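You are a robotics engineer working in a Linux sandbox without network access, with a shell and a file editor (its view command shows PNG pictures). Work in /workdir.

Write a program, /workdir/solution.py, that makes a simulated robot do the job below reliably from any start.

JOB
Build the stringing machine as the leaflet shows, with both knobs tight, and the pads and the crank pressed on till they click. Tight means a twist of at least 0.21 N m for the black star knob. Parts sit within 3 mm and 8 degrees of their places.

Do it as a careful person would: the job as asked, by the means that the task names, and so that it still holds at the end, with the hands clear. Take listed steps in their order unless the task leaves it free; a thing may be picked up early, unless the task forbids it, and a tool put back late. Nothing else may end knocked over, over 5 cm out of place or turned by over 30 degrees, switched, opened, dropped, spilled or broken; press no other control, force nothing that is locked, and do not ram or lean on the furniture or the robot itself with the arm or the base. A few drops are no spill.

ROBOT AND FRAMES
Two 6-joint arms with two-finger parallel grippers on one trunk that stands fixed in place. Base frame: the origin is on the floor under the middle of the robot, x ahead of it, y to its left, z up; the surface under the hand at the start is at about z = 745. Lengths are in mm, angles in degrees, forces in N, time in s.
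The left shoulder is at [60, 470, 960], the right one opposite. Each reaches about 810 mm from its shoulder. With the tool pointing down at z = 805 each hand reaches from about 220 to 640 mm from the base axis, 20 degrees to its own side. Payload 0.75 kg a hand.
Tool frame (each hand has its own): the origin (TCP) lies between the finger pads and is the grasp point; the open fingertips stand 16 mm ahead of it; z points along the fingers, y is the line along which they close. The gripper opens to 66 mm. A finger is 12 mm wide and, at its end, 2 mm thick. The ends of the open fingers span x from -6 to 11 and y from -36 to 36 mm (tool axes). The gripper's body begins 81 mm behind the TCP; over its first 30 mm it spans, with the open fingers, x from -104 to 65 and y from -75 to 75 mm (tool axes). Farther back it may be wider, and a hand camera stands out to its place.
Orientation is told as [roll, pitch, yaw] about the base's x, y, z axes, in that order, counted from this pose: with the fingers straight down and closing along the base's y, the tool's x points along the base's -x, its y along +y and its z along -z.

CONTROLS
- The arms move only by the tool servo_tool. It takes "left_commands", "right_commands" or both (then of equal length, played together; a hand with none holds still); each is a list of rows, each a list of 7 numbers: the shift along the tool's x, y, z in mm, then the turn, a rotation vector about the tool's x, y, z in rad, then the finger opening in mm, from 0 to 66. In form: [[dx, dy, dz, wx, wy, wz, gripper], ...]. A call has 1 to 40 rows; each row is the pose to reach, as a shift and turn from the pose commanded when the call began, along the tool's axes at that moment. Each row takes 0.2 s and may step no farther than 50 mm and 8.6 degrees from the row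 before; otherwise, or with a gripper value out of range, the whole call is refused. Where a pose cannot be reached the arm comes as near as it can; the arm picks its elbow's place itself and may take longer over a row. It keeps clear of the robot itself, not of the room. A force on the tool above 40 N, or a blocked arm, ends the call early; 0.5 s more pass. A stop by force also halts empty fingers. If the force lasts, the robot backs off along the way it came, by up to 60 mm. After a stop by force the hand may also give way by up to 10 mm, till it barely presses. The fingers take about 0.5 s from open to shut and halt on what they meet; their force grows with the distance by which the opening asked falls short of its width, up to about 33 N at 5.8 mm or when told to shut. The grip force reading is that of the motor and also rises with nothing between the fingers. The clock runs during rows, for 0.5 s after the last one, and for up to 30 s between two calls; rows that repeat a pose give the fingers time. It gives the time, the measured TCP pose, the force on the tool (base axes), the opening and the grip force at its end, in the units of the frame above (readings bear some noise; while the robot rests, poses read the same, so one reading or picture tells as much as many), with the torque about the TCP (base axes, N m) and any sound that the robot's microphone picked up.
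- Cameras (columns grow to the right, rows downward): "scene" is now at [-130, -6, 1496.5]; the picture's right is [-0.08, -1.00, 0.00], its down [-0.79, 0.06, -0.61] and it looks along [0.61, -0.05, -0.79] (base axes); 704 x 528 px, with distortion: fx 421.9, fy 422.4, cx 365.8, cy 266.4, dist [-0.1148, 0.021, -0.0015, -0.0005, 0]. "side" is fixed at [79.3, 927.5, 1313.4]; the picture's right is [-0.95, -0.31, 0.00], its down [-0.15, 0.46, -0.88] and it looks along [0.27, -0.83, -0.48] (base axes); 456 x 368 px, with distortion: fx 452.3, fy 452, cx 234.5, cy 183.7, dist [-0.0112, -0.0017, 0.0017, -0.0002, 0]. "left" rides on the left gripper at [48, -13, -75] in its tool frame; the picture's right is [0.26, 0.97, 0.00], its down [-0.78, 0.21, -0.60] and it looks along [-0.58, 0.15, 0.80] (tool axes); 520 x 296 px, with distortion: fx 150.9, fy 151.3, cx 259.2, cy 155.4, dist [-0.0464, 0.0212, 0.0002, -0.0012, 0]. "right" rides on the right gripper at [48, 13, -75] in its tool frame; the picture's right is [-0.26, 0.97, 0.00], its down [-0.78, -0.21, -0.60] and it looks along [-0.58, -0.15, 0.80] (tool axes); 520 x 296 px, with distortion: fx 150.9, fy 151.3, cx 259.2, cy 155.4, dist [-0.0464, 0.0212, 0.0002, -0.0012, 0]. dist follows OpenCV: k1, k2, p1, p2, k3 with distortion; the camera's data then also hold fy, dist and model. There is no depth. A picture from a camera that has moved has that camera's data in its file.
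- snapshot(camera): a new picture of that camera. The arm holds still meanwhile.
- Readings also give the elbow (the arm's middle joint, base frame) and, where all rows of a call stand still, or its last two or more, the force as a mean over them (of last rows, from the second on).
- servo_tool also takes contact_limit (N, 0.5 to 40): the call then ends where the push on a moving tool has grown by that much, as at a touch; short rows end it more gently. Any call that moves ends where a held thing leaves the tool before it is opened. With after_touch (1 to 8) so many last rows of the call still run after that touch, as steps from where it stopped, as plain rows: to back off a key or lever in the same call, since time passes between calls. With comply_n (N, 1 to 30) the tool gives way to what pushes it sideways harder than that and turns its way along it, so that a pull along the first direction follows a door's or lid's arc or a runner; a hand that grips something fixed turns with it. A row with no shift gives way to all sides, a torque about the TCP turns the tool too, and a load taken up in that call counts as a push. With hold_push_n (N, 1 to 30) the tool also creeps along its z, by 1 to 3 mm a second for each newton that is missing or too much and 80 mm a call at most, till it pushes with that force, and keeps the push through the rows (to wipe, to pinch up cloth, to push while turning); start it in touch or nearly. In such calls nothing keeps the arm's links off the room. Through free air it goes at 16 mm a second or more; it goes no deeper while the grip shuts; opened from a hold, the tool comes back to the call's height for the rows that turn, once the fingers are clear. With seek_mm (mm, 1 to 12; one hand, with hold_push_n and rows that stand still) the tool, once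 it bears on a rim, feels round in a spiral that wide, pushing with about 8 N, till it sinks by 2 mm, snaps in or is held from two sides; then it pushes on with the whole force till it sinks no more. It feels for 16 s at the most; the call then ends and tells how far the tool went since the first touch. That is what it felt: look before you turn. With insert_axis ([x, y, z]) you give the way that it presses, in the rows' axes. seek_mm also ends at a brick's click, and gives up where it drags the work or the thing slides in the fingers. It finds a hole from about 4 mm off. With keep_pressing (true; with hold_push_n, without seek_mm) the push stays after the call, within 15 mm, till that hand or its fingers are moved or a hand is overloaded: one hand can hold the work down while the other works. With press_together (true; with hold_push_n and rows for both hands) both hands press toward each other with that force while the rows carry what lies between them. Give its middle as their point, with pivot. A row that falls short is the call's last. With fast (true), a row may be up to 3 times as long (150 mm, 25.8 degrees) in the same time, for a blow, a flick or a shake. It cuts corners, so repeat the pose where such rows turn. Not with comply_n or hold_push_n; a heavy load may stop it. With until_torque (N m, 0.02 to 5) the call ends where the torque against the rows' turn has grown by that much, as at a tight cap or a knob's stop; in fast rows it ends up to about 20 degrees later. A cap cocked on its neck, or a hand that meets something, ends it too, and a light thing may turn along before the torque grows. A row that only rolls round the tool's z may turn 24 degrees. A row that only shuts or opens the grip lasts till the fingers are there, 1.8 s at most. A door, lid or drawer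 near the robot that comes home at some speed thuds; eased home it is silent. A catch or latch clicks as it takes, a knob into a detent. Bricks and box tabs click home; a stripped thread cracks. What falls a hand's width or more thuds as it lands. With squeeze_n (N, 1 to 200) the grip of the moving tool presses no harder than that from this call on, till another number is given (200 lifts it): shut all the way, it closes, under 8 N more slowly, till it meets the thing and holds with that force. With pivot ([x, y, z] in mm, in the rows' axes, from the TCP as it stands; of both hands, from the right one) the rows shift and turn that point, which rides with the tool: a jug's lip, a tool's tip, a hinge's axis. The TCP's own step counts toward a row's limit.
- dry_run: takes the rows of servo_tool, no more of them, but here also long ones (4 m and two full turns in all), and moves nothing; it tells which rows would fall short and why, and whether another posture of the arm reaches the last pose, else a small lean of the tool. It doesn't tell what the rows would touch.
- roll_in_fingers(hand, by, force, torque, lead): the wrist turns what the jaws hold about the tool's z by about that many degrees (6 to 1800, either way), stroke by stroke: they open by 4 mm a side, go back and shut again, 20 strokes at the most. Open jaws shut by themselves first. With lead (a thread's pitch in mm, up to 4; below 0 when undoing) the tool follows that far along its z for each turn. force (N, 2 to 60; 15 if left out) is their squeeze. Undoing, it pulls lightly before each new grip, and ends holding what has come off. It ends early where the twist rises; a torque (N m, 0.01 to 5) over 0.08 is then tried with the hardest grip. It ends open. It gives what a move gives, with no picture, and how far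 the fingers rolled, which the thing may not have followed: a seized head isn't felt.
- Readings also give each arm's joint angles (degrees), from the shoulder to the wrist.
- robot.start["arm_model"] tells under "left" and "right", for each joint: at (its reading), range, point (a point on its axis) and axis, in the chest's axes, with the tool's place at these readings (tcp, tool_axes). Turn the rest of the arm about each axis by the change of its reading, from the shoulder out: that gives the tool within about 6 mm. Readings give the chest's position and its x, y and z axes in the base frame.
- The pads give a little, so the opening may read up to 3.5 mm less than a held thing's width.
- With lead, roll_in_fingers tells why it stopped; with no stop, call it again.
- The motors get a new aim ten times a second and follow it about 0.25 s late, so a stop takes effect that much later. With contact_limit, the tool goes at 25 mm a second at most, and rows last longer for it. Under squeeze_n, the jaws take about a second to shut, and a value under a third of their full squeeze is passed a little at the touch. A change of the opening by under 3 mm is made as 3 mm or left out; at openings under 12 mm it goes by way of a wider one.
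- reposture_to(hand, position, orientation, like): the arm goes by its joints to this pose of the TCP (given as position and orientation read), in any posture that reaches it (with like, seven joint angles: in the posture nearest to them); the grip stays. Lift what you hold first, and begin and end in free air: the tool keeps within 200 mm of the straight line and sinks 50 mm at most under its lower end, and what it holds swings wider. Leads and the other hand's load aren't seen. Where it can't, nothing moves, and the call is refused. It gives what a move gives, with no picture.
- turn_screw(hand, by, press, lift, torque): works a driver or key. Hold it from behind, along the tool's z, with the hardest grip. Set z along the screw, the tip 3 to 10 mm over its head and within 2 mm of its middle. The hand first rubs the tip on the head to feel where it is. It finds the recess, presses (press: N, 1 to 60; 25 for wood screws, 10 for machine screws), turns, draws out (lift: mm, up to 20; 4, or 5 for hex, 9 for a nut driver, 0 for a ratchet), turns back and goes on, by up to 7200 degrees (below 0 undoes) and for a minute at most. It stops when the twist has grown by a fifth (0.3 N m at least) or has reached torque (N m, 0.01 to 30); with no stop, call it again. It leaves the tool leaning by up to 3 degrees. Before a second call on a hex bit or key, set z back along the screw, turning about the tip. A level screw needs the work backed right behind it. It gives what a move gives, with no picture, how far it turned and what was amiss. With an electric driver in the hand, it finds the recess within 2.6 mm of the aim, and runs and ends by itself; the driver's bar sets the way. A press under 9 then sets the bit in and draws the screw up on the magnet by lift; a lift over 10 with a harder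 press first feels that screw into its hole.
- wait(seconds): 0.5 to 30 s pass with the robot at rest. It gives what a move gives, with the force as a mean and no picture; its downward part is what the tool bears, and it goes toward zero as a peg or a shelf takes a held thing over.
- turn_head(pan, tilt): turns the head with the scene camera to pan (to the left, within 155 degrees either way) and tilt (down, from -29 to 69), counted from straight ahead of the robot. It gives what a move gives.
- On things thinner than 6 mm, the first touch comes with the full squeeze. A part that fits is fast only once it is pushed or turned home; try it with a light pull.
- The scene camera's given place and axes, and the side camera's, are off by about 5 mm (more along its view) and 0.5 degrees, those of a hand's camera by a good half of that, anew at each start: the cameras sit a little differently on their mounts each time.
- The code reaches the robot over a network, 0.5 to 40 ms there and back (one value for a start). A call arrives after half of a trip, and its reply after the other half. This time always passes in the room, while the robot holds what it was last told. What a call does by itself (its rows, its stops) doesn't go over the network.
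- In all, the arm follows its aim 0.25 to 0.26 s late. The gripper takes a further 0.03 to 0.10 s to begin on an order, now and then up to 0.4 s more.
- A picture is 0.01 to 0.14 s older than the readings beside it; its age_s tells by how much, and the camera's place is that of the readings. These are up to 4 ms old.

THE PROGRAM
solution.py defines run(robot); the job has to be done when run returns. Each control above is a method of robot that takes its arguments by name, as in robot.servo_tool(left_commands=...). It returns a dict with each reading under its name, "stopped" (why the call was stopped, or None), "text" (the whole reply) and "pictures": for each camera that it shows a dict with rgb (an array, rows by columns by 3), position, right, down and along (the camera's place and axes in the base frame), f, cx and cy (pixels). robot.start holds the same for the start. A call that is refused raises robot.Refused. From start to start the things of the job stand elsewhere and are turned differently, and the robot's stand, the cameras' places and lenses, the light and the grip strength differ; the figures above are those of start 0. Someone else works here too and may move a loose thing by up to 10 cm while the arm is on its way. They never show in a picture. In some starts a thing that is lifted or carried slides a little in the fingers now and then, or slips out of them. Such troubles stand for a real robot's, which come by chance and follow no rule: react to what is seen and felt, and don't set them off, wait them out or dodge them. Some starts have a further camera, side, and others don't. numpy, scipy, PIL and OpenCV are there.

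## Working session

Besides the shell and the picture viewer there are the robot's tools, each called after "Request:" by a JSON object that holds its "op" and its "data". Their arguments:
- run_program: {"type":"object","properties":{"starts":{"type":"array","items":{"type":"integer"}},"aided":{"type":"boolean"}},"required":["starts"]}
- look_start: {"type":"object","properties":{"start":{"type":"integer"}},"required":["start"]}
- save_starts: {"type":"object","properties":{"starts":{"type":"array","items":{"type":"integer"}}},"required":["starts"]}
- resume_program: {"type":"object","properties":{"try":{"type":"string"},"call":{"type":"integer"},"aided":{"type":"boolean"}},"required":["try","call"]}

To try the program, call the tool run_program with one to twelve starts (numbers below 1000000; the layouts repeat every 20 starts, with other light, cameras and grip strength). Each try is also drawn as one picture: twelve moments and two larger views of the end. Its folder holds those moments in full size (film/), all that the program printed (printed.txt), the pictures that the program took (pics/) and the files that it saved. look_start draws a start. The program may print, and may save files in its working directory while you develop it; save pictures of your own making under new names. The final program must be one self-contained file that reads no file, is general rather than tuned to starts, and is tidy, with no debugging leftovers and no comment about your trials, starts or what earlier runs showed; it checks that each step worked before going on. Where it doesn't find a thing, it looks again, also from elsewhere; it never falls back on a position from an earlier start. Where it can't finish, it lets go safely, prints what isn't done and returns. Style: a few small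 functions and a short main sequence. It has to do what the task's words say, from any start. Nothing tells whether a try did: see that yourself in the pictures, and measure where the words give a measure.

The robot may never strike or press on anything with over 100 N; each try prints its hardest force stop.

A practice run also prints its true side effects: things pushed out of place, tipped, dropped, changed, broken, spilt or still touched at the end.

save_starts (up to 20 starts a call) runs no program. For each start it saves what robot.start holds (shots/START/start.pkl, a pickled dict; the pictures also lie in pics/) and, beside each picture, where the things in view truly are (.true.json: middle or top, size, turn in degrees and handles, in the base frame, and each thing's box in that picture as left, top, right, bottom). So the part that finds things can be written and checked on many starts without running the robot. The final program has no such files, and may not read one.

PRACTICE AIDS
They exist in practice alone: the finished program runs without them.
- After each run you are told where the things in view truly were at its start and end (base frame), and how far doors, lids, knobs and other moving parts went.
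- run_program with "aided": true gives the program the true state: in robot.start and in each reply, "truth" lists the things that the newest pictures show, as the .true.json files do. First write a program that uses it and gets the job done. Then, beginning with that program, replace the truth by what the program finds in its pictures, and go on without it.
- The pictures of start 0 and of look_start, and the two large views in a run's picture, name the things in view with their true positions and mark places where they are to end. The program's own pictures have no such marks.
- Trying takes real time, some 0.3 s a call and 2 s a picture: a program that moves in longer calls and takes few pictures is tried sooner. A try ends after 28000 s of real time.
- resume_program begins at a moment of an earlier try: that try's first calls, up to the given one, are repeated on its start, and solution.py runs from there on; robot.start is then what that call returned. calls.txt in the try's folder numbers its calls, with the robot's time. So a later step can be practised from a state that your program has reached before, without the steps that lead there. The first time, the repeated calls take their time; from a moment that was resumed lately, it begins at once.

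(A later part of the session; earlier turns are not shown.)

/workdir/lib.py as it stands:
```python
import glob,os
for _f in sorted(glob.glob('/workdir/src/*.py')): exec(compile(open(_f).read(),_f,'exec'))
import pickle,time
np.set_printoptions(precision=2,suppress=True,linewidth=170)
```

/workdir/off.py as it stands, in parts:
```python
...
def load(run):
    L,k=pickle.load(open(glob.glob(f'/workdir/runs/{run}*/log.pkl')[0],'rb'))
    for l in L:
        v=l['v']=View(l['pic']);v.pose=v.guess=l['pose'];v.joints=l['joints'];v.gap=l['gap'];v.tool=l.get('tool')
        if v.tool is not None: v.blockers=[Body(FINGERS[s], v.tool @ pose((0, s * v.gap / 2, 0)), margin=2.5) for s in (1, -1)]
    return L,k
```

```bash
cd /workdir && cat x4lib.py x5lib.py x6lib.py; cat off.py vw.py; ls
```

```text
NAMES={'white bearing ring':'ring','turntable bar':'bar','yellow lock pin':'pin','black tower':'tower','support fork':'fork','toothed wheel':'wheel','green string drum':'drum','black star knob':'knob','red side pad':'pad','winding crank':'crank'}
def truth_of(robot): return robot.last['things'] if isinstance(robot.last,dict) else robot.last
def resting(part,loose=False):
    part.guess=part.pose;part.sure=sureness([6,6,3 if loose else .4],[6 if loose else .3]*2+[8])
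def seed(w,robot):
    T={}
    for pan in (0,-20,20):
        w.scene(pan)
        for t in truth_of(robot): T[t['name'],tuple(t['centre'])]=t
    w.off=(w.arms[0].errors[6:9]+w.arms[1].errors[6:9])/2*[1,1,0];out=[]
    for t in T.values():
        if t['name'] in NAMES:
            k=KINDS[NAMES[t['name']]];R=spin(Z*t['yaw']*DEG);mid=(k.shape.corners.min(0)+k.shape.corners.max(0))/2
            if t['tilt']>45: R=R@spin(X*90*DEG)
            out.append(Part(k,pose(t['centre']+w.off-R@mid,R)))
    return out
def save_state(w,fn): pickle.dump(dict(base=w.base.pose,boards=[b.pose for b in w.boards],errors=[a.errors for a in w.arms],offs=[a.picture_offset for a in w.arms],loose=[(p.kind.name,p.pose) for p in w.loose],built=[(p.kind.name,p.pose) for p in w.built],fur=[b.pose for b in w.furniture],off=w.off),open(fn,'wb'))
def load_state(robot,fn):
    d=pickle.load(open(fn,'rb'));robot.start=dict(robot.start);robot.start['pictures']={h:{'position':[0,0,0]} for h in ('left','right')};w=World(robot)
    w.base=Body(BASE,d['base']);w.boards=[Body(BOARDS[s],p) for s,p in zip((1,-1),d['boards'])];w.furniture=[Body(s,p) for s,p in zip((PLATE,LEAFLET),d['fur'])];w.off=d['off']
    for a,e,o in zip(w.arms,d['errors'],d['offs']): a.errors=e;a.picture_offset=o
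    w.loose=[Part(KINDS[n],p) for n,p in d['loose']];w.built=[Part(KINDS[n],p) for n,p in d['built']];return w
def rep(tag,a,goal=None):
    r=a.reply;T=a.tool();g='' if goal is None else gap_between(T,goal)*[1,1,1,57.3,57.3,57.3]
    print(' ',tag,'t%.0f'%r['t'],g,'F',a.reading('contact_force'),'M',a.reading('ft_torque'),'gap',a.gap,extra(r))
def pick(w,part,goals,entry):
    a=w.arms[0 if part.pose[1,3]>w.base.pose[1,3] else 1];spot=carry(part.pose,part.shape.middle);big=part.shape.radius>60
    V=[]
    for k in range(2): V.append(w.look_at(a,spot,230 if big else 165,V,without=[part]));keep(V[-1],'look '+part.kind.name,a.name)
    p0=part.pose;T=[]
    for dx,dy in itertools.product((-8,0,8),repeat=2):
        part.pose=shifted(p0,[dx,dy,0]);resting(part);fit(V,[part],[],(6,4,2.5,1.5),still=True);T.append((agreement(V,[part])[0],part.pose))
    part.pose=max(T,key=lambda t:t[0])[1]
    src=Station(w,part,part.pose@part.kind.likes,60,True);dst=Station(w,part,goals,entry+30,False);t=time.time();cost,legs=best_chain(src,dst,[])
    _,_,ia,g=legs[0];ix=src.choice(ia,g);a=w.arms[ia];tool=src.tools[ix[1:]];width=part.kind.widths[g];part.pose=src.poses[ix[1]];resting(part)
    print(part.kind.name,a.name,'cost %.1f lean %.0f open %.0f agree %.2f %.1fs'%(cost,np.degrees(np.arccos(-tool[2,2])),src.openings[ix],np.divide(*agreement(V,[part])),time.time()-t),part.pose[:3,3]-w.off)
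    a.opening=src.openings[ix];w.travel(a,a.joints_to(shifted(tool,Z*60)));v=a.look();keep(v,'hover',a.name);p0=part.pose
    ts=[t for t in truth_of(w.robot) if NAMES.get(t['name'])==part.kind.name];t=min(ts,key=lambda t:np.linalg.norm(t['centre']+w.off-spot))
    if np.linalg.norm((t['centre']+w.off-carry(part.pose,part.shape.middle))[:2])>17:
        print('MOVED',t['centre']);R=spin(Z*t['yaw']*DEG);part.pose=pose(t['centre']+w.off-R@part.shape.middle,R);return pick(w,part,goals,entry)
    fit([v]+V*(a is w.arms[0 if part.pose[1,3]>w.base.pose[1,3] else 1]),[part],[],(2.5,1.5),still=True);tool=part.pose@part.kind.grips[g]
    top=carry(part.pose,part.shape.corners)[:,2].max();up=np.clip(top-tool[2,3]+22,10,30)
    a.slide_to(shifted(tool,Z*up));m=a.settle(shifted(tool,Z*up),1.3);a.slide_to(tool,.25);rep('down %.1f'%m,a,tool)
    a.fingers_to(0);rep('shut',a,tool)
    off=gap_between(inverse(a.tool())@part.pose,inverse(part.kind.grips[g]));a.in_hand=nudged(inverse(part.kind.grips[g]),off*[1,0,1,0,1,0]);a.held=part;a.load=10*(part.kind.name=='bar')
    a.slide_to(shifted(tool,Z*50));rep('lift',a,shifted(tool,Z*50))
    return a,dst.poses[dst.choice(ia,g)[1]],width
def sight(w,a,goal):
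    part=a.held;v=a.look();keep(v,'held '+part.kind.name,a.name);part.pose=v.tool@a.in_hand
    v.sure=sureness(.7,.15);fit([v],[w.base,*w.boards,*w.built],[Body(part.shape,part.pose,margin=3)],(2.5,1.5));tool=v.pose@inverse(a.mount())
    R=np.kron(np.eye(2),tool[:3,:3]);part.pose=part.guess=tool@a.in_hand;part.sure=R@sureness([2,.8,2],[.7,3,.7])@R.T
    fit([v],[part],[],(4,2.5,1.5),still=True);new=inverse(tool)@part.pose
    print('  in hand moved',gap_between(new,a.in_hand)*[1,1,1,57.3,57.3,57.3],'agree %.2f'%np.divide(*agreement([v],[part])),'view',gap_between(tool,v.tool)*[1,1,1,57.3,57.3,57.3]);LOG[-1]['held']=part.pose;LOG[-1]['pose']=v.pose
    a.in_hand=new;part.sure=None
    return v.tool@inverse(tool)@goal@inverse(new)
def above(w,a,goal,entry):
    w.travel(a,a.joints_to(shifted(goal@inverse(a.in_hand),Z*(entry+28))));tool=sight(w,a,goal)
    a.slide_to(shifted(tool,Z*(entry+12)));m=a.settle(shifted(tool,Z*(entry+6)),.9);rep('settled %.1f'%m,a,tool);return tool
def seek(a,force,mm=4,rows=3):
    return a.send([a.aim]*rows,hold_push_n=force,seek_mm=mm,insert_axis=(a.tool()[:3,:3].T@-Z).tolist())
def release(w,a,goal,width,entry):
    part=a.held;a.fingers_to(min(66,width+9));a.held=None;a.load=0;rep('open',a);a.slide_to(shifted(a.tool(),Z*(entry+35)));a.opening=66;a.jump_to(a.joints)
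    w.loose.remove(part);w.built.append(part);part.pose=goal;check(w,a,part,goal)
def check(w,a,part,goal):
    V=[]
    for k in range(2):
        V.append(w.look_at(a,carry(goal,part.shape.middle*[1,1,1.5]),230 if part.shape.radius>60 else 165,V,without=[part]));v=V[-1];v.sure=sureness(.7,.15);fit([v],w.things([part])[:3]+w.built[:-1],[part],(2.5,1.5));keep(v,'after '+part.kind.name,a.name)
    part.guess=part.pose=goal;part.sure=sureness([1,1,4],[2,2,4]);fit(V,[part],w.things([part]),(5,3,2,1.5),still=True);part.sure=None
    print('  ended',gap_between(part.pose,goal)*[1,1,1,57.3,57.3,57.3],'agree %.2f'%np.divide(*agreement(V,[part],w.things([part]))),[(t['name'][-6:],t['centre'],t['tilt']) for t in truth_of(w.robot) if NAMES.get(t['name'])==part.kind.name])
def nearest(w,name,goal): return min((p for p in w.loose if p.kind.name==name),key=lambda p:np.linalg.norm(p.pose[:3,3]-goal[:3,3]))
def slip_on(w,name,goal,entry):
    part=nearest(w,name,goal);a,goal,width=pick(w,part,goal@part.kind.likes,entry);tool=above(w,a,goal,entry)
    a.slide_to(shifted(tool,Z*(entry-9)),.15);rep('probe',a,tool)
    if gap_between(a.tool(),tool)[2]>entry-4:
        seek(a,6);rep('seek',a,tool)
    if gap_between(a.tool(),tool)[2]>2 :
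        a.slide_to(shifted(a.tool(),-Z*(gap_between(a.tool(),tool)[2]+2)),.2);rep('seat',a,tool)
    release(w,a,goal,width,entry);return part
def resume(robot,fn,built):
    robot=Spy(robot);w=load_state(robot,fn);B=w.base.pose
    for a in w.arms:
        if a.gap<60:
            a.opening=min(66,a.gap+14) if a.gap>1 else 0;a.fingers_to(a.opening);a.slide_to(shifted(a.tool(),Z*60))
        a.opening=66;a.jump_to(a.joints)
    w.built=[];w.P={}
    def add(key,name,parent,rel,sure):
        p=nearest(w,name,parent.pose@rel);w.loose.remove(p);p.parent=parent;p.guess=rel;p.pose=parent.pose@rel;p.sure=sure;w.built.append(p);w.P[key]=p;return p
    snug=sureness([.5,.5,.3],[.5,.5,3])
    add('ring','ring',w.base,flat(0,0,DECK),None);bar=add('bar','bar',w.base,flat(0,0,DECK+12),sureness([.5,.5,.3],[.7,.7,1.5]));add('pin','pin',w.base,flat(60,0,DECK+3.7),None)
    for x in (-150,150): add('tower%d'%x,'tower',bar,flat(x,0,14),snug)
    if 'forks' in built:
        for x in (-150,150): add('fork%d'%x,'fork',bar,flat(x,0,59,np.pi*(x>0)),snug)
    if 'knobs' in built:
        for x in (-150,150): add('knob%d'%x,'knob',bar,flat(x,0,68.2),None)
    return robot,w
def tr(robot,*names): return [(t['name'][-3:],[int(c) for c in t['centre']],int(t['yaw']),t['tilt']) for t in truth_of(robot) if NAMES.get(t['name']) in names and t['centre'][2]>780]
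def rel(p): return gap_between(inverse(p.parent.pose)@p.pose,p.guess)*[1,1,1,57.3,57.3,57.3]
def measure(w,v,held=None):
    v.sure=sureness(.7,.15);fit([v],[w.base,*w.boards,*w.built],[Body(held.shape,held.pose,margin=3)] if held else [],(4,2.5,1.5))
def poke(world,arm,spot,keep_off=()):
    """tool pose for shut fingertips on the spot"""
    ch=[]
    for out,aside,roll in itertools.product(range(-8,66,8),(-30,-15,0,15,30),range(-150,151,30)):
        axes=hand_axes(arm,spot,out,aside,roll);tips=np.array([[1,2,16],[1,-2,16],[10.5,2,16],[10.5,-2,16]])@axes.T
        low=tips[tips[:,2]<tips[:,2].min()+1].mean(0);tool=pose(spot-low,axes)
        j=in_reach(arm,tool)
        if j is not None and in_reach(arm,shifted(tool,Z*50)) is not None:
            lean=np.arccos(-axes[2,2])/DEG
            ch.append((max(0,1-leeway(j)/20)**2*8+max(0,55-j[2]/DEG)/8+abs(j[5])/3+(lean/25)**2,tool))
    best=(np.inf,None)
    for cost,tool in sorted(ch,key=lambda c:c[0]):
        if cost>=best[0]: break
        housing,*fingers=hand_at(shifted(tool,Z*8),0)
        wide=world.room([housing],within=25)
        if wide>12 and world.room(fingers,within=6)>4:
            apart=clearance([housing,*fingers],keep_off,60)
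            if apart>20:
                cost+=(25-wide)**2/40+(60-apart)**2/200
                if cost<best[0]: best=cost,tool
    print('  poke cost %.1f lean %.0f'%(best[0],np.degrees(np.arccos(-best[1][2,2]))))
    return best[1]
def hold_down(w,worker,tool):
    a=w.arms[worker.side>0];B=w.base.pose;spot=carry(B,[60,0,DECK+45.7] if worker.side>0 else [-24,0,DECK+26])
    t=poke(w,a,spot,[b for up in (0,50,100) for b in hand_at(shifted(tool,Z*up),66)]);a.opening=0
    w.helper=worker;w.travel(a,a.joints_to(shifted(t,Z*50)));a.slide_to(shifted(t,Z*12));a.settle(shifted(t,Z*6),1.5);a.slide_to(shifted(t,-Z*2),.2);rep('touch',a,t)
    a.bear_down(20);rep('hold',a,t);w.helper=a;w.other_hand=hand_at(a.tool(),0);w.ht=t
def let_up(w):
    a=w.helper;a.note(w.arms[a.side>0].reply);rep('helper',a,w.ht);a.slide_to(shifted(a.tool(),Z*45));w.helper=None;w.other_hand=[];w.park(a)
def sight(w,a,parent,place):
    part=a.held;v=a.look();keep(v,'held '+part.kind.name,a.name);part.pose=v.tool@a.in_hand;v.blockers+=w.other_hand
    measure(w,v,part);tool=v.pose@inverse(a.mount())
    R=np.kron(np.eye(2),tool[:3,:3]);part.pose=part.guess=tool@a.in_hand;part.sure=R@sureness([2,.8,2],[.7,3,.7])@R.T
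    fit([v],[part],[],(4,2.5,1.5),still=True);new=inverse(tool)@part.pose
    print('  in hand moved',gap_between(new,a.in_hand)*[1,1,1,57.3,57.3,57.3],'agree %.2f'%np.divide(*agreement([v],[part])),'view',gap_between(tool,v.tool)*[1,1,1,57.3,57.3,57.3],'bar',rel(w.P['bar']));LOG[-1]['held']=part.pose;LOG[-1]['pose']=v.pose;LOG[-1]['built']=[(p.kind.name,p.pose) for p in w.built]
    a.in_hand=new;part.sure=None
    return v.tool@inverse(tool)@parent.pose@place@inverse(new)
def bring(w,name,parent,place,entry,hold=True):
    goal=parent.pose@place;part=nearest(w,name,goal);a,g,width=pick(w,part,goal@part.kind.likes,entry);place=inverse(parent.pose)@g
    tool=g@inverse(a.in_hand)
    if hold: a.slide_to(shifted(a.tool(),Z*60));hold_down(w,a,tool)
    w.travel(a,a.joints_to(shifted(tool,Z*(entry+28))));tool=sight(w,a,parent,place)
    a.slide_to(shifted(tool,Z*(entry+12)));m=a.settle(shifted(tool,Z*(entry+6)),.9);rep('settled %.1f'%m,a,tool);return part,a,tool,width
def lower(a,tool,entries):
    for e in entries:
        if gap_between(a.tool(),tool)[2]<e-3: continue
        a.slide_to(shifted(tool,Z*(e-7)),.15);rep('probe',a,tool)
        if gap_between(a.tool(),tool)[2]>e-3: a.seek(6);rep('seek',a,tool)
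def let_go(w,a,part,parent,place,width,entry,key):
    a.fingers_to(min(66,width+9));a.held=None;a.load=0;rep('open',a);a.slide_to(shifted(a.tool(),Z*(entry+35)));a.opening=66;a.jump_to(a.joints)
    w.loose.remove(part);w.built.append(part);w.P[key]=part;part.parent=parent;part.guess=place;part.pose=parent.pose@place
    if w.helper: let_up(w)
    part.sure=sureness([1,1,4],[2,2,4]);V=[]
    for k in range(2): V.append(w.look_at(a,carry(part.pose,part.shape.middle),165,V,without=[part]));keep(V[-1],'after '+part.kind.name,a.name);V[-1].sure=sureness(.7,.15)
    fit(V,[w.base,*w.boards,*w.built],[],(5,3,2,1.5));part.sure=sureness([.5,.5,.3],[.5,.5,3])
    print('  ended',rel(part),'bar',rel(w.P['bar']),'agree %.2f'%np.divide(*agreement(V,[part],w.things([part]))),tr(w.robot,part.kind.name,'pin'))
from lib import *
from vw import *
def draw(view,bodies,z=2,box=None,gam=.75,blockers=(),tag=''):
    im=(255*(view.rgb[:,:,::-1]/255.)**gam).astype(np.uint8)
    x0,y0,x1,y1=box or (0,0,im.shape[1],im.shape[0])
    im=cv2.resize(im[y0:y1,x0:x1],None,fx=z,fy=z,interpolation=cv2.INTER_CUBIC)
    if bodies:
      E=Edges(view,bodies,blockers)
      if len(E.at):
        E.search(1.5);tr=E.misfit(E.points(),1.2)[1]
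        for k,u in enumerate(E.at):
            c=(0,255,0) if tr[k]>.15 else (255,0,255)
            x,y=np.round((u-[x0,y0]+.5)*z-.5).astype(int)
            if 0<=x<im.shape[1] and 0<=y<im.shape[0]: im[y:y+1+(z>2),x:x+1+(z>2)]=c
    cv2.putText(im,tag,(4,14),0,.5,(255,255,0))
    return im
def around(v,pt,r=60):
    h,w=v.rgb.shape[:2];u=v.pixels(np.array([pt]))[0].astype(int);x=np.clip(u[0]-r,0,w-2*r);y=np.clip(u[1]-r,0,h-2*r);return (x,y,x+2*r,y+2*r)
class FakeArm(Arm):
    def __init__(s,name,errors=None):
        s.name=name;s.side=1 if name=='left' else -1;s.errors=np.zeros(18) if errors is None else errors;s.guess=np.zeros(18);s.sure=np.diag(ERROR_SPREADS**-2);s.gap=66
def load(run):
    L,k=pickle.load(open(glob.glob(f'/workdir/runs/{run}*/log.pkl')[0],'rb'))
    for l in L:
        v=l['v']=View(l['pic']);v.pose=v.guess=l['pose'];v.joints=l['joints'];v.gap=l['gap'];v.tool=l.get('tool')
        if v.tool is not None: v.blockers=[Body(FINGERS[s], v.tool @ pose((0, s * v.gap / 2, 0)), margin=2.5) for s in (1, -1)]
    return L,k
import cv2,pickle,numpy as np
def tile(im,box,z,tag='',gam=0.75):
    x0,y0,x1,y1=box
    im=im[y0:y1,x0:x1,::-1].astype(float)
    im=(255*(im/255)**gam).astype(np.uint8)
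    im=cv2.resize(im,None,fx=z,fy=z,interpolation=cv2.INTER_CUBIC);cv2.putText(im,tag,(5,16),0,.5,(0,255,0),1);return im
def grid(ims,n,fn):
    ims=list(ims)
    while len(ims)%n: ims.append(np.zeros_like(ims[0]))
    cv2.imwrite(fn,np.vstack([np.hstack(ims[i:i+n]) for i in range(0,len(ims),n)]))
ba.py
ba2.py
dev.py
ds.py
fake.py
found.pkl
geo.py
init.pkl
layouts.pkl
lib.py
mk.sh
o1.txt
o2.txt
off.py
pics
runs
s1.pkl
s2.pkl
s3.pkl
shots
shp0.py
solution.py
src
src_bak1
start0
t1.py
t10.py
t2.py
t3.py
t4.py
t5.py
t6.py
t7.py
t8.py
t9.py
v
vw.py
x1.py
x2.py
x3.py
x4.py
x4lib.py
x4run.py
x5.py
x5lib.py
x5run.py
x6lib.py
x6run.py
x7run.py
x8run.py
xlib.py
```

View /workdir/start0/pics/000_scene.png

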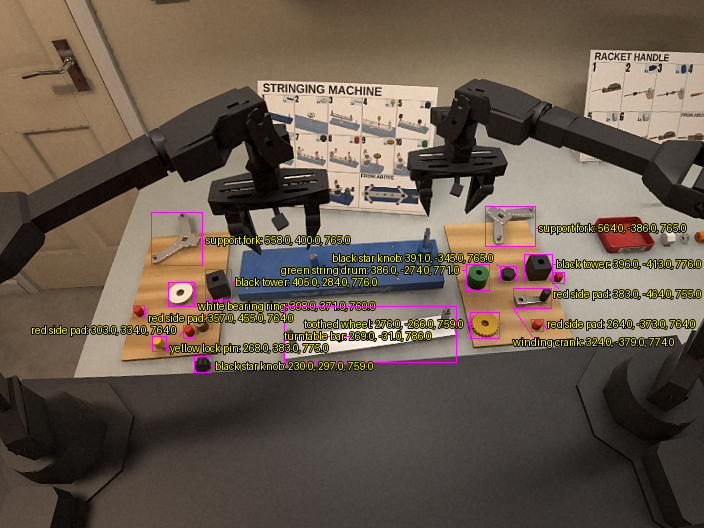

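```bash
cd /workdir && cat x7run.py x8run.py | head -150; python3 -c "
import pickle,numpy as np
L=pickle.load(open('layouts.pkl','rb'))
for s in range(20):
    B=L[s][0];print(s,B[:3,3].round(),round(np.degrees(np.arctan2(B[1,0],B[0,0]))))
"
```

```text
def press(a,tool,entry):
    a.slide_to(shifted(tool,Z*(entry-7)),.15);rep('probe',a,tool)
    if gap_between(a.tool(),tool)[2]>entry-3: a.seek(6);rep('seek',a,tool)
    a.slide_to(shifted(tool,Z*0),.15);rep('seat',a,tool)
    for f in range(8):
        a.bear_down(3.5);rep('press',a,tool);c=a.clicked();a.look();print('   ',[t for t in tr(a.robot,a.held.kind.name,'bar','pin') if t[1][2]>790])
        if c or a.reply['stopped']: break
def run(robot):
    robot,w=resume(robot,'/workdir/runs/011_start0/s0.pkl',('forks',));B=w.base.pose;bar=w.P['bar'];bar.sure=sureness([.5,.5,.05],[.05,.05,1.5])
    for p in w.built[3:]: p.sure=sureness([.5,.5,.05],[.05,.05,3])
    p=nearest(w,'knob',flat(400,-300,760));w.loose.remove(p);w.built.append(p);p.parent=bar;p.guess=flat(150,0,68.2);p.pose=bar.pose@p.guess
    try:
        for key,y in (('fork150',-70),):
            place=flat(42,y,9.2);part,a,tool,width=bring(w,'pad',w.P[key],place,13);press(a,tool,13);let_go(w,a,part,w.P[key],place,width,13,key+'p')
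        for n,z,e in (('wheel',46,(54,43.5)),('drum',56.2,(44,33))):
            place=flat(236.5,0,DECK+z);part,a,tool,width=bring(w,n,w.base,place,e[0],False);lower(a,tool,e);a.slide_to(shifted(tool,-Z),.2);rep('seat',a,tool);let_go(w,a,part,w.base,place,width,e[0],n)
        place=flat(236.5,0,DECK+90);part,a,tool,width=bring(w,'crank',w.base,place,10,False);press(a,tool,10);let_go(w,a,part,w.base,place,width,10,'crank')
    finally: dump(base=B)
def table_spots(w):
    spots=carry(w.base.pose,[(x,y,15) for x in range(-440,580,50) for y in range(-270,200,50) if x<-165 or x>275 or y<-70])
    return spots[spots[:,0]>w.furniture[0].pose[0,3]+205]
def run(robot):
    robot=Spy(robot);w=World(robot);t0=time.time();T={}
    def note():
        for t in robot.last: T[t['name'],tuple(t['centre'])]=t
    note();V=w.get_bearings();n=len(V);t1=time.time()
    ag=np.array([np.divide(*agreement([v],[w.base,*w.boards])) for v in V]);v=w.scene(0);keep(v,'scene');note()
    look=Arm.look
    def spied(a):
        v=look(a);note();return v
    Arm.look=spied
    V=w.cover(table_spots(w),V)
    for k,v in enumerate(V): keep(v,'cal' if k<n else 'cover')
    print('cal %.0fs'%(t1-t0),n,len(V),'agree %.2f %.2f'%(np.median(ag),ag.min()),'rest',np.sqrt(np.mean([gap_between(v.pose,v.guess)**2 for v in V[:n]],0))*[1,1,1,57,57,57],[a.errors[6:9].round() for a in w.arms])
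    off=(w.arms[0].errors[6:9]+w.arms[1].errors[6:9])/2*[1,1,0]
    TT=[t for t in T.values() if t['centre'][1]>-660]
    w.loose=[Body(Shape([np.array(list(itertools.product((-.5,.5),repeat=3)))*t['size']],spacing=8),flat(*(t['centre']+off),t['yaw']*DEG)) for t in TT]
    for a in w.arms[::-1]:
        for t,b in zip(TT,w.loose):
            if (t['centre'][1]>w.base.pose[1,3])!=(a.side>0) or t['tilt']<30: continue
            E=[]
            for k in range(2):
                try: E.append(w.look_at(a,t['centre']+off,165,E,without=[b]));keep(E[-1],'close',a.name,target=t)
                except Setback as e: print(t['name'],e)
    dump(base=w.base.pose,boards=[b.pose for b in w.boards],errors=[a.errors for a in w.arms],T=TT,T2=list(T.values()),off=off,fur=[b.pose for b in w.furniture]);print('all %.0fs'%(time.time()-t0))
0 [435.  62. 745.] -90
1 [499.  35. 745.] -90
2 [499.  25. 745.] -90
3 [505. 130. 745.] -89
4 [ 585. -128.  745.] -90
5 [442. -77. 745.] -89
6 [486.  27. 745.] -89
7 [484.  71. 745.] -90
8 [441.  74. 745.] -90
9 [483.  81. 745.] -90
10 [434. -22. 745.] -90
11 [533.  80. 745.] -90
12 [475. -31. 745.] -90
13 [445. -31. 745.] -90
14 [485. -71. 745.] -90
15 [482. 122. 745.] -89
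16 [427. -20. 745.] -90
17 [475.  25. 745.] -89
18 [477.  32. 745.] -90
19 [438. -32. 745.] -90
```

```bash
cd /workdir && cat x6run.py; ls runs | tr '\n' ' '; for r in 017 018 019; do echo; echo == $r; tail -25 runs/${r}_start0/printed.txt | cut -c1-170; done
```

```text
def run(robot):
    robot,w=resume(robot,'/workdir/runs/011_start0/s0.pkl',());B=w.base.pose;bar=w.P['bar']
    try:
        for x in (150,-150):
            place=flat(x,0,59,np.pi*(x>0));part,a,tool,width=bring(w,'fork',bar,place,23);lower(a,tool,(23,8));let_go(w,a,part,bar,place,width,23,'fork%d'%x)
        for a in w.arms: w.park(a)
    finally: dump(base=B)
002_start7 003_start0 004_start0 005_start1 006_start2 006_start23 007_start0 008_start20 009_start0 010_start0 011_start0 012_start0 013_start0 014_start0 015_start0 016_start0 017_start0 018_start0 019_start0 020_start0 021_start0 022_start0 023_start20 023_start21 023_start22 023_start26 023_start29 023_start33 
== 017
[(' knob', [436.0, -75.0, 876.0], 91.0, 0)]
5 60.0 z 2.3/0.9 lag 0.0 [12.3, 10.7, 1.6] [0.14, 0.09, 0.14] 26.9 
5 0.0 z 1.8/0.7 lag 0.5 [-0.5, -1.1, -2.3] [0.16, -0.28, 0.16] 26.9 
5 -60.0 z 1.5/0.4 lag 0.3 [-8.2, -10.4, 0.7] [0.1, -0.05, 0.14] 26.9 
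5 -120.0 z 1.8/0.2 lag 0.4 [-13.0, -13.6, -0.9] [0.04, -0.35, 0.16] 26.9 
[(' knob', [436.0, -75.0, 875.0], -149.0, 0)]
6 60.0 z 1.2/0.0 lag 0.2 [9.9, 9.9, 2.4] [-0.11, 0.04, 0.14] 26.9 
6 0.0 z 0.8/-0.2 lag 0.5 [-1.1, -1.5, -2.6] [0.19, -0.29, 0.16] 26.9 
6 -60.0 z 1.0/-0.4 lag 0.5 [-11.2, -12.3, -0.2] [0.02, -0.06, 0.16] 26.9 
6 -120.0 z 1.7/-0.6 lag 0.4 [-12.9, -13.9, 0.1] [0.01, -0.31, 0.14] 26.9 
[(' knob', [435.0, -75.0, 874.0], -29.0, 1)]
7 60.0 z 1.7/-0.8 lag -0.1 [12.1, 11.2, 2.0] [0.07, 0.15, 0.15] 26.9 
7 0.0 z 1.3/-1.0 lag 0.3 [0.3, -1.4, -1.3] [0.15, -0.29, 0.16] 26.9 
7 -60.0 z 1.5/-1.2 lag 0.4 [-9.8, -12.3, 0.9] [-0.01, -0.23, 0.16] 26.9 
7 -120.0 z 1.3/-1.4 lag 0.3 [-8.4, -7.6, -0.2] [-0.27, -0.33, 0.21] 26.9 
[(' knob', [437.0, -75.0, 873.0], 91.0, 0)]
8 60.0 z 0.6/-1.6 lag 0.1 [11.3, 10.2, 2.3] [0.09, 0.07, 0.15] 26.9 
8 0.0 z -0.0/-1.8 lag 0.4 [-0.8, -2.8, -2.0] [0.24, -0.24, 0.15] 26.9 
8 -60.0 z -0.1/-2.1 lag 0.3 [-11.8, -13.2, 0.3] [0.01, -0.12, 0.18] 26.9 
8 -120.0 z 0.0/-2.3 lag 0.3 [-11.6, -12.2, -0.2] [-0.1, -0.36, 0.18] 26.9 
[(' knob', [435.0, -75.0, 872.0], -149.0, 0)]
9 60.0 z -1.3/-2.5 lag 0.2 [12.4, 12.8, 1.5] [-0.07, -0.25, 0.11] 26.9 
9 0.0 z -1.2/-2.7 lag 0.6 [0.4, 0.5, -2.9] [0.34, -0.23, 0.21] 26.9 
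9 -60.0 z -0.2/-2.9 lag 28.6 [-5.7, -5.5, -1.1] [0.16, 0.01, -0.33] 26.9 ['stopped in row 6 (right hand): the torque grew by the amount asked; the commanded pose is now t
[(' knob', [434.0, -75.0, 872.0], 60.0, 0)]

== 018
15 cmd 15.0 got 12.2 0.9 26.9 [87.0, 100.0, 49.0] 
16 cmd 18.0 got 15.3 0.98 27.2 [87.0, 100.0, 46.0] 
17 cmd 21.0 got 18.1 1.04 27.2 [87.0, 100.0, 44.0] 
18 cmd 24.0 got 21.0 1.05 27.2 [87.0, 100.0, 42.0] 
19 cmd 27.0 got 24.0 1.12 27.5 [87.0, 100.0, 40.0] 
20 cmd 30.0 got 26.8 1.1 28.2 [87.0, 100.0, 40.0] 
21 cmd 33.0 got 30.4 0.86 28.8 [87.0, 100.0, 40.0] 
22 cmd 36.0 got 33.4 0.8 29.4 [88.0, 100.0, 39.0] 
23 cmd 39.0 got 36.7 0.78 29.8 [87.0, 100.0, 39.0] 
24 cmd 42.0 got 39.8 0.68 30.1 [88.0, 100.0, 39.0] 
25 cmd 45.0 got 43.1 0.7 30.4 [88.0, 100.0, 39.0] 
26 cmd 48.0 got 45.9 0.63 30.4 [88.0, 100.0, 39.0] 
27 cmd 51.0 got 49.8 0.05 30.1 [89.0, 100.0, 40.0] 
28 cmd 54.0 got 52.9 0.09 28.8 [90.0, 100.0, 41.0] 
29 cmd 57.0 got 55.9 0.21 28.2 [90.0, 100.0, 41.0] 
30 cmd 60.0 got 58.6 0.26 27.5 [90.0, 100.0, 42.0] 
31 cmd 63.0 got 61.3 0.32 26.9 [91.0, 100.0, 42.0] 
32 cmd 66.0 got 64.1 0.4 26.6 [91.0, 100.0, 42.0] 
33 cmd 69.0 got 67.0 0.5 26.2 [91.0, 100.0, 43.0] 
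34 cmd 72.0 got 70.0 0.58 26.2 [91.0, 100.0, 43.0] 
35 cmd 75.0 got 72.9 0.64 26.2 [91.0, 100.0, 43.0] 
36 cmd 78.0 got 76.2 0.5 25.6 [92.0, 100.0, 43.0] 
37 cmd 81.0 got 78.5 0.78 25.3 [92.0, 100.0, 43.0] 
38 cmd 84.0 got 82.5 0.19 22.1 [93.0, 100.0, 44.0] 
39 cmd 87.0 got 85.3 0.22 20.5 [93.0, 100.0, 44.0] 

== 019
    place=flat(42,y,9.2);part,a,tool,width=bring(w,'pad',w.P[key],place,13);press(a,tool,13);let_go(w,a,part,w.P[key],place,width,13,key+'p')
                                                                                             ~~~~~~^^^^^^^^^^^^^^^^^^^^^^^^^^^^^^^^^^^^^^^^^^
  File "solution.py", line 1198, in let_go
    if w.helper: let_up(w)
                 ~~~~~~^^^
  File "solution.py", line 1175, in let_up
    a=w.helper;a.note(w.arms[a.side>0].reply);rep('helper',a,w.ht);a.slide_to(shifted(a.tool(),Z*45));w.helper=None;w.other_hand=[];w.park(a)
                                                                   ~~~~~~~~~~^^^^^^^^^^^^^^^^^^^^^^^^
  File "solution.py", line 611, in slide_to
    return self.follow([self.joints_to(nudged(here, step * (k + 1) / count)) for k in range(count)], pace)
           ~~~~~~~~~~~^^^^^^^^^^^^^^^^^^^^^^^^^^^^^^^^^^^^^^^^^^^^^^^^^^^^^^^^^^^^^^^^^^^^^^^^^^^^^^^^^^^^
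  File "solution.py", line 602, in follow
    if self.send(aims[first:first + 22])["stopped"]:
       ~~~~~~~~~^^^^^^^^^^^^^^^^^^^^^^^^
  File "solution.py", line 575, in send
    self.note(self.robot.servo_tool(**{f"{self.name}_commands": rows}, **options))
              ~~~~~~~~~~~~~~~~~~~~~^^^^^^^^^^^^^^^^^^^^^^^^^^^^^^^^^^^^^^^^^^^^^^
  File "solution.py", line 1049, in g
    rep=f(**k);s.take(rep);return rep
           ~~~~~~~~~~~~^^
Refused: row 1 steps farther than a row can; nothing moved
```

```bash
cd /workdir && ls runs/017_start0 | head; ls runs/017_start0/*.py 2>/dev/null && sed -n '/^def run/,$p' runs/017_start0/solution.py | tail -45; grep -m3 "stopped in row" runs/017_start0/printed.txt | cut -c1-700; head -16 runs/018_start0/printed.txt | cut -c1-120; tail -32 runs/022_start0/printed.txt | cut -c1-150
```

```text
calls.txt
film
film.png
k.pkl
log.pkl
pics
printed.txt
solution.py
runs/017_start0/solution.py
def run(robot):
    robot,w=resume(robot,'/workdir/runs/011_start0/s0.pkl',('forks',));B=w.base.pose;bar=w.P['bar'];bar.sure=sureness([.5,.5,.05],[.05,.05,1.5])
    for p in w.built[3:]: p.sure=sureness([.5,.5,.05],[.05,.05,3])
    KINDS['knob'].costs[KINDS['knob'].grips[:,2,2]>-.999]+=30
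    try:
        place=flat(150,0,68.2);part,a,tool,width=bring(w,'knob',bar,place,14)
        a.slide_to(shifted(tool,Z*5),.15);rep('probe',a,tool);a.look();print(tr(robot,'knob'))
        if gap_between(a.tool(),tool)[2]>11: a.seek(6);rep('seek',a,tool);a.look();print(tr(robot,'knob'))
        axis=pose((a.tool()@a.in_hand)[:3,3]);tool=shifted(tool,gap_between(a.tool(),tool)[:3]*[1,1,0]);j6=a.joints[5]/DEG;print('j',a.joints/DEG)
        sg=np.sign(a.joints_to(about(axis,tool,5))[5]-a.joints_to(tool)[5]);hi=60*np.floor((160-sg*j6)/60);lo=hi-240;z=gap_between(a.tool(),tool)[2]-2;cur=0;tot=0
        for k in range(14):
            while cur>lo:
                st=min(60,cur-lo);turn(a,axis,tool,cur,cur-st,z,z-st/360*1.25,until_torque=.25);tot+=st
                ang=wrapped(gap_between(a.tool(),about(axis,tool,cur-st))[5])/DEG;cur-=st;z-=st/360*1.25
                print(k,cur,'z %.1f/%.1f lag %.1f'%(gap_between(a.tool(),tool)[2],z,ang),a.reading('contact_force'),a.reading('ft_torque'),a.gap,extra(a.reply))
                if a.reply['stopped']: break
            a.look();print(tr(robot,'knob')[-1:])
            if a.reply['stopped']: break
            a.fingers_to(42);turn(a,axis,tool,cur,hi,z+2,z+2);cur=hi;a.fingers_to(0)
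        pickle.dump((axis,tool,cur+ang,z,w.helper.aim,w.ht),open('k.pkl','wb'))
    finally: dump(base=B)
9 -60.0 z -0.2/-2.9 lag 28.6 [-5.7, -5.5, -1.1] [0.16, 0.01, -0.33] 26.9 ['stopped in row 6 (right hand): the torque grew by the amount asked; the commanded pose is now the measured one']
1 cmd 0.5 got -0.4 -0.04 26.9 [89.0, 100.0, 60.0] 
2 cmd 1.0 got -0.2 0.29 26.9 [89.0, 100.0, 60.0] 
3 cmd 1.5 got -0.1 0.3 26.9 [89.0, 100.0, 60.0] 
4 cmd 2.0 got 0.2 0.36 26.9 [89.0, 100.0, 60.0] 
5 cmd 2.5 got 0.7 0.38 26.9 [89.0, 100.0, 59.0] 
6 cmd 3.0 got 1.0 0.49 26.9 [88.0, 100.0, 59.0] 
7 cmd 3.5 got 1.7 0.46 26.9 [88.0, 100.0, 58.0] 
8 cmd 4.0 got 2.1 0.55 26.9 [88.0, 100.0, 58.0] 
9 cmd 4.5 got 2.4 0.61 26.9 [88.0, 100.0, 58.0] 
10 cmd 5.0 got 2.7 0.57 26.9 [88.0, 100.0, 57.0] 
11 cmd 5.5 got 3.3 0.71 26.9 [88.0, 100.0, 57.0] 
12 cmd 6.0 got 3.7 0.7 26.9 [88.0, 100.0, 57.0] 
13 cmd 9.0 got 6.3 0.85 26.9 [88.0, 100.0, 54.0] 
14 cmd 12.0 got 9.4 0.89 26.9 [88.0, 100.0, 52.0] 
15 cmd 15.0 got 12.2 0.9 26.9 [87.0, 100.0, 49.0] 
16 cmd 18.0 got 15.3 0.98 27.2 [87.0, 100.0, 46.0] 
base [([0.6, 0.8, 0.4], 4.2), ([-0.2, -0.0, 0.8], 3.8)] 
torque stop [([0.2, 0.6, -0.7], 2.0), ([-0.3, 0.0, 0.2], 3.8)] 
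still [([0.1, 0.7, -0.9], 1.8), ([-0.5, 0.0, 0.0], 4.0)] 
after [([-0.4, -0.7, -0.6], 4.0), ([-0.7, -0.5, 1.3], 3.0)] 
after2 [([-1.3, -1.9, -1.0], 3.5), ([0.7, -0.4, 0.3], 3.4)] 
jumped [([0.3, 1.8, 0.0], 3.3), ([0.7, -0.7, 0.7], 4.2)] 
contact stop [([-1.7, 2.8, -3.4], -3.4), ([0.2, -0.8, 0.4], -1.1)] ["stopped in row 1 (left hand): the force on the tool changed by as much as was ask
still [([-1.8, 2.9, -3.3], -1.8), ([0.2, -0.8, 0.5], -0.9)] 
after [([2.7, -2.4, 9.3], 2.9), ([3.1, 3.4, 8.7], 3.2)] 
base [([-0.8, 0.8, 0.4], 2.9), ([-0.1, 1.4, 1.4], 3.7)] 
torque stop [([-1.4, 0.9, -1.5], 1.0), ([-0.4, 1.5, 0.4], 2.4)] 
still [([-1.4, 1.0, -1.7], 0.5), ([-0.5, 1.5, 0.2], 2.7)] 
after [([0.0, 0.3, -0.6], 3.2), ([0.5, -0.7, 0.4], 3.2)] 
after2 [([0.1, -1.1, 0.4], 3.4), ([-0.4, 0.6, 2.0], 3.3)] 
jumped [([0.1, 1.5, -0.5], 3.9), ([-0.4, 1.2, 0.9], 3.6)] 
contact stop [([-0.7, 1.8, -3.5], -1.7), ([-0.8, 1.0, 0.7], -1.7)] ["stopped in row 1 (left hand): the force on the tool changed by as much as was ask
still [([-2.1, 2.7, -3.5], -0.7), ([-0.8, 1.0, 0.7], -0.6)] 
after [([1.4, 0.3, 10.0], 3.5), ([3.0, 2.5, 7.8], 4.3)] 
sag mm [-2.9   1.34 -9.34]
```

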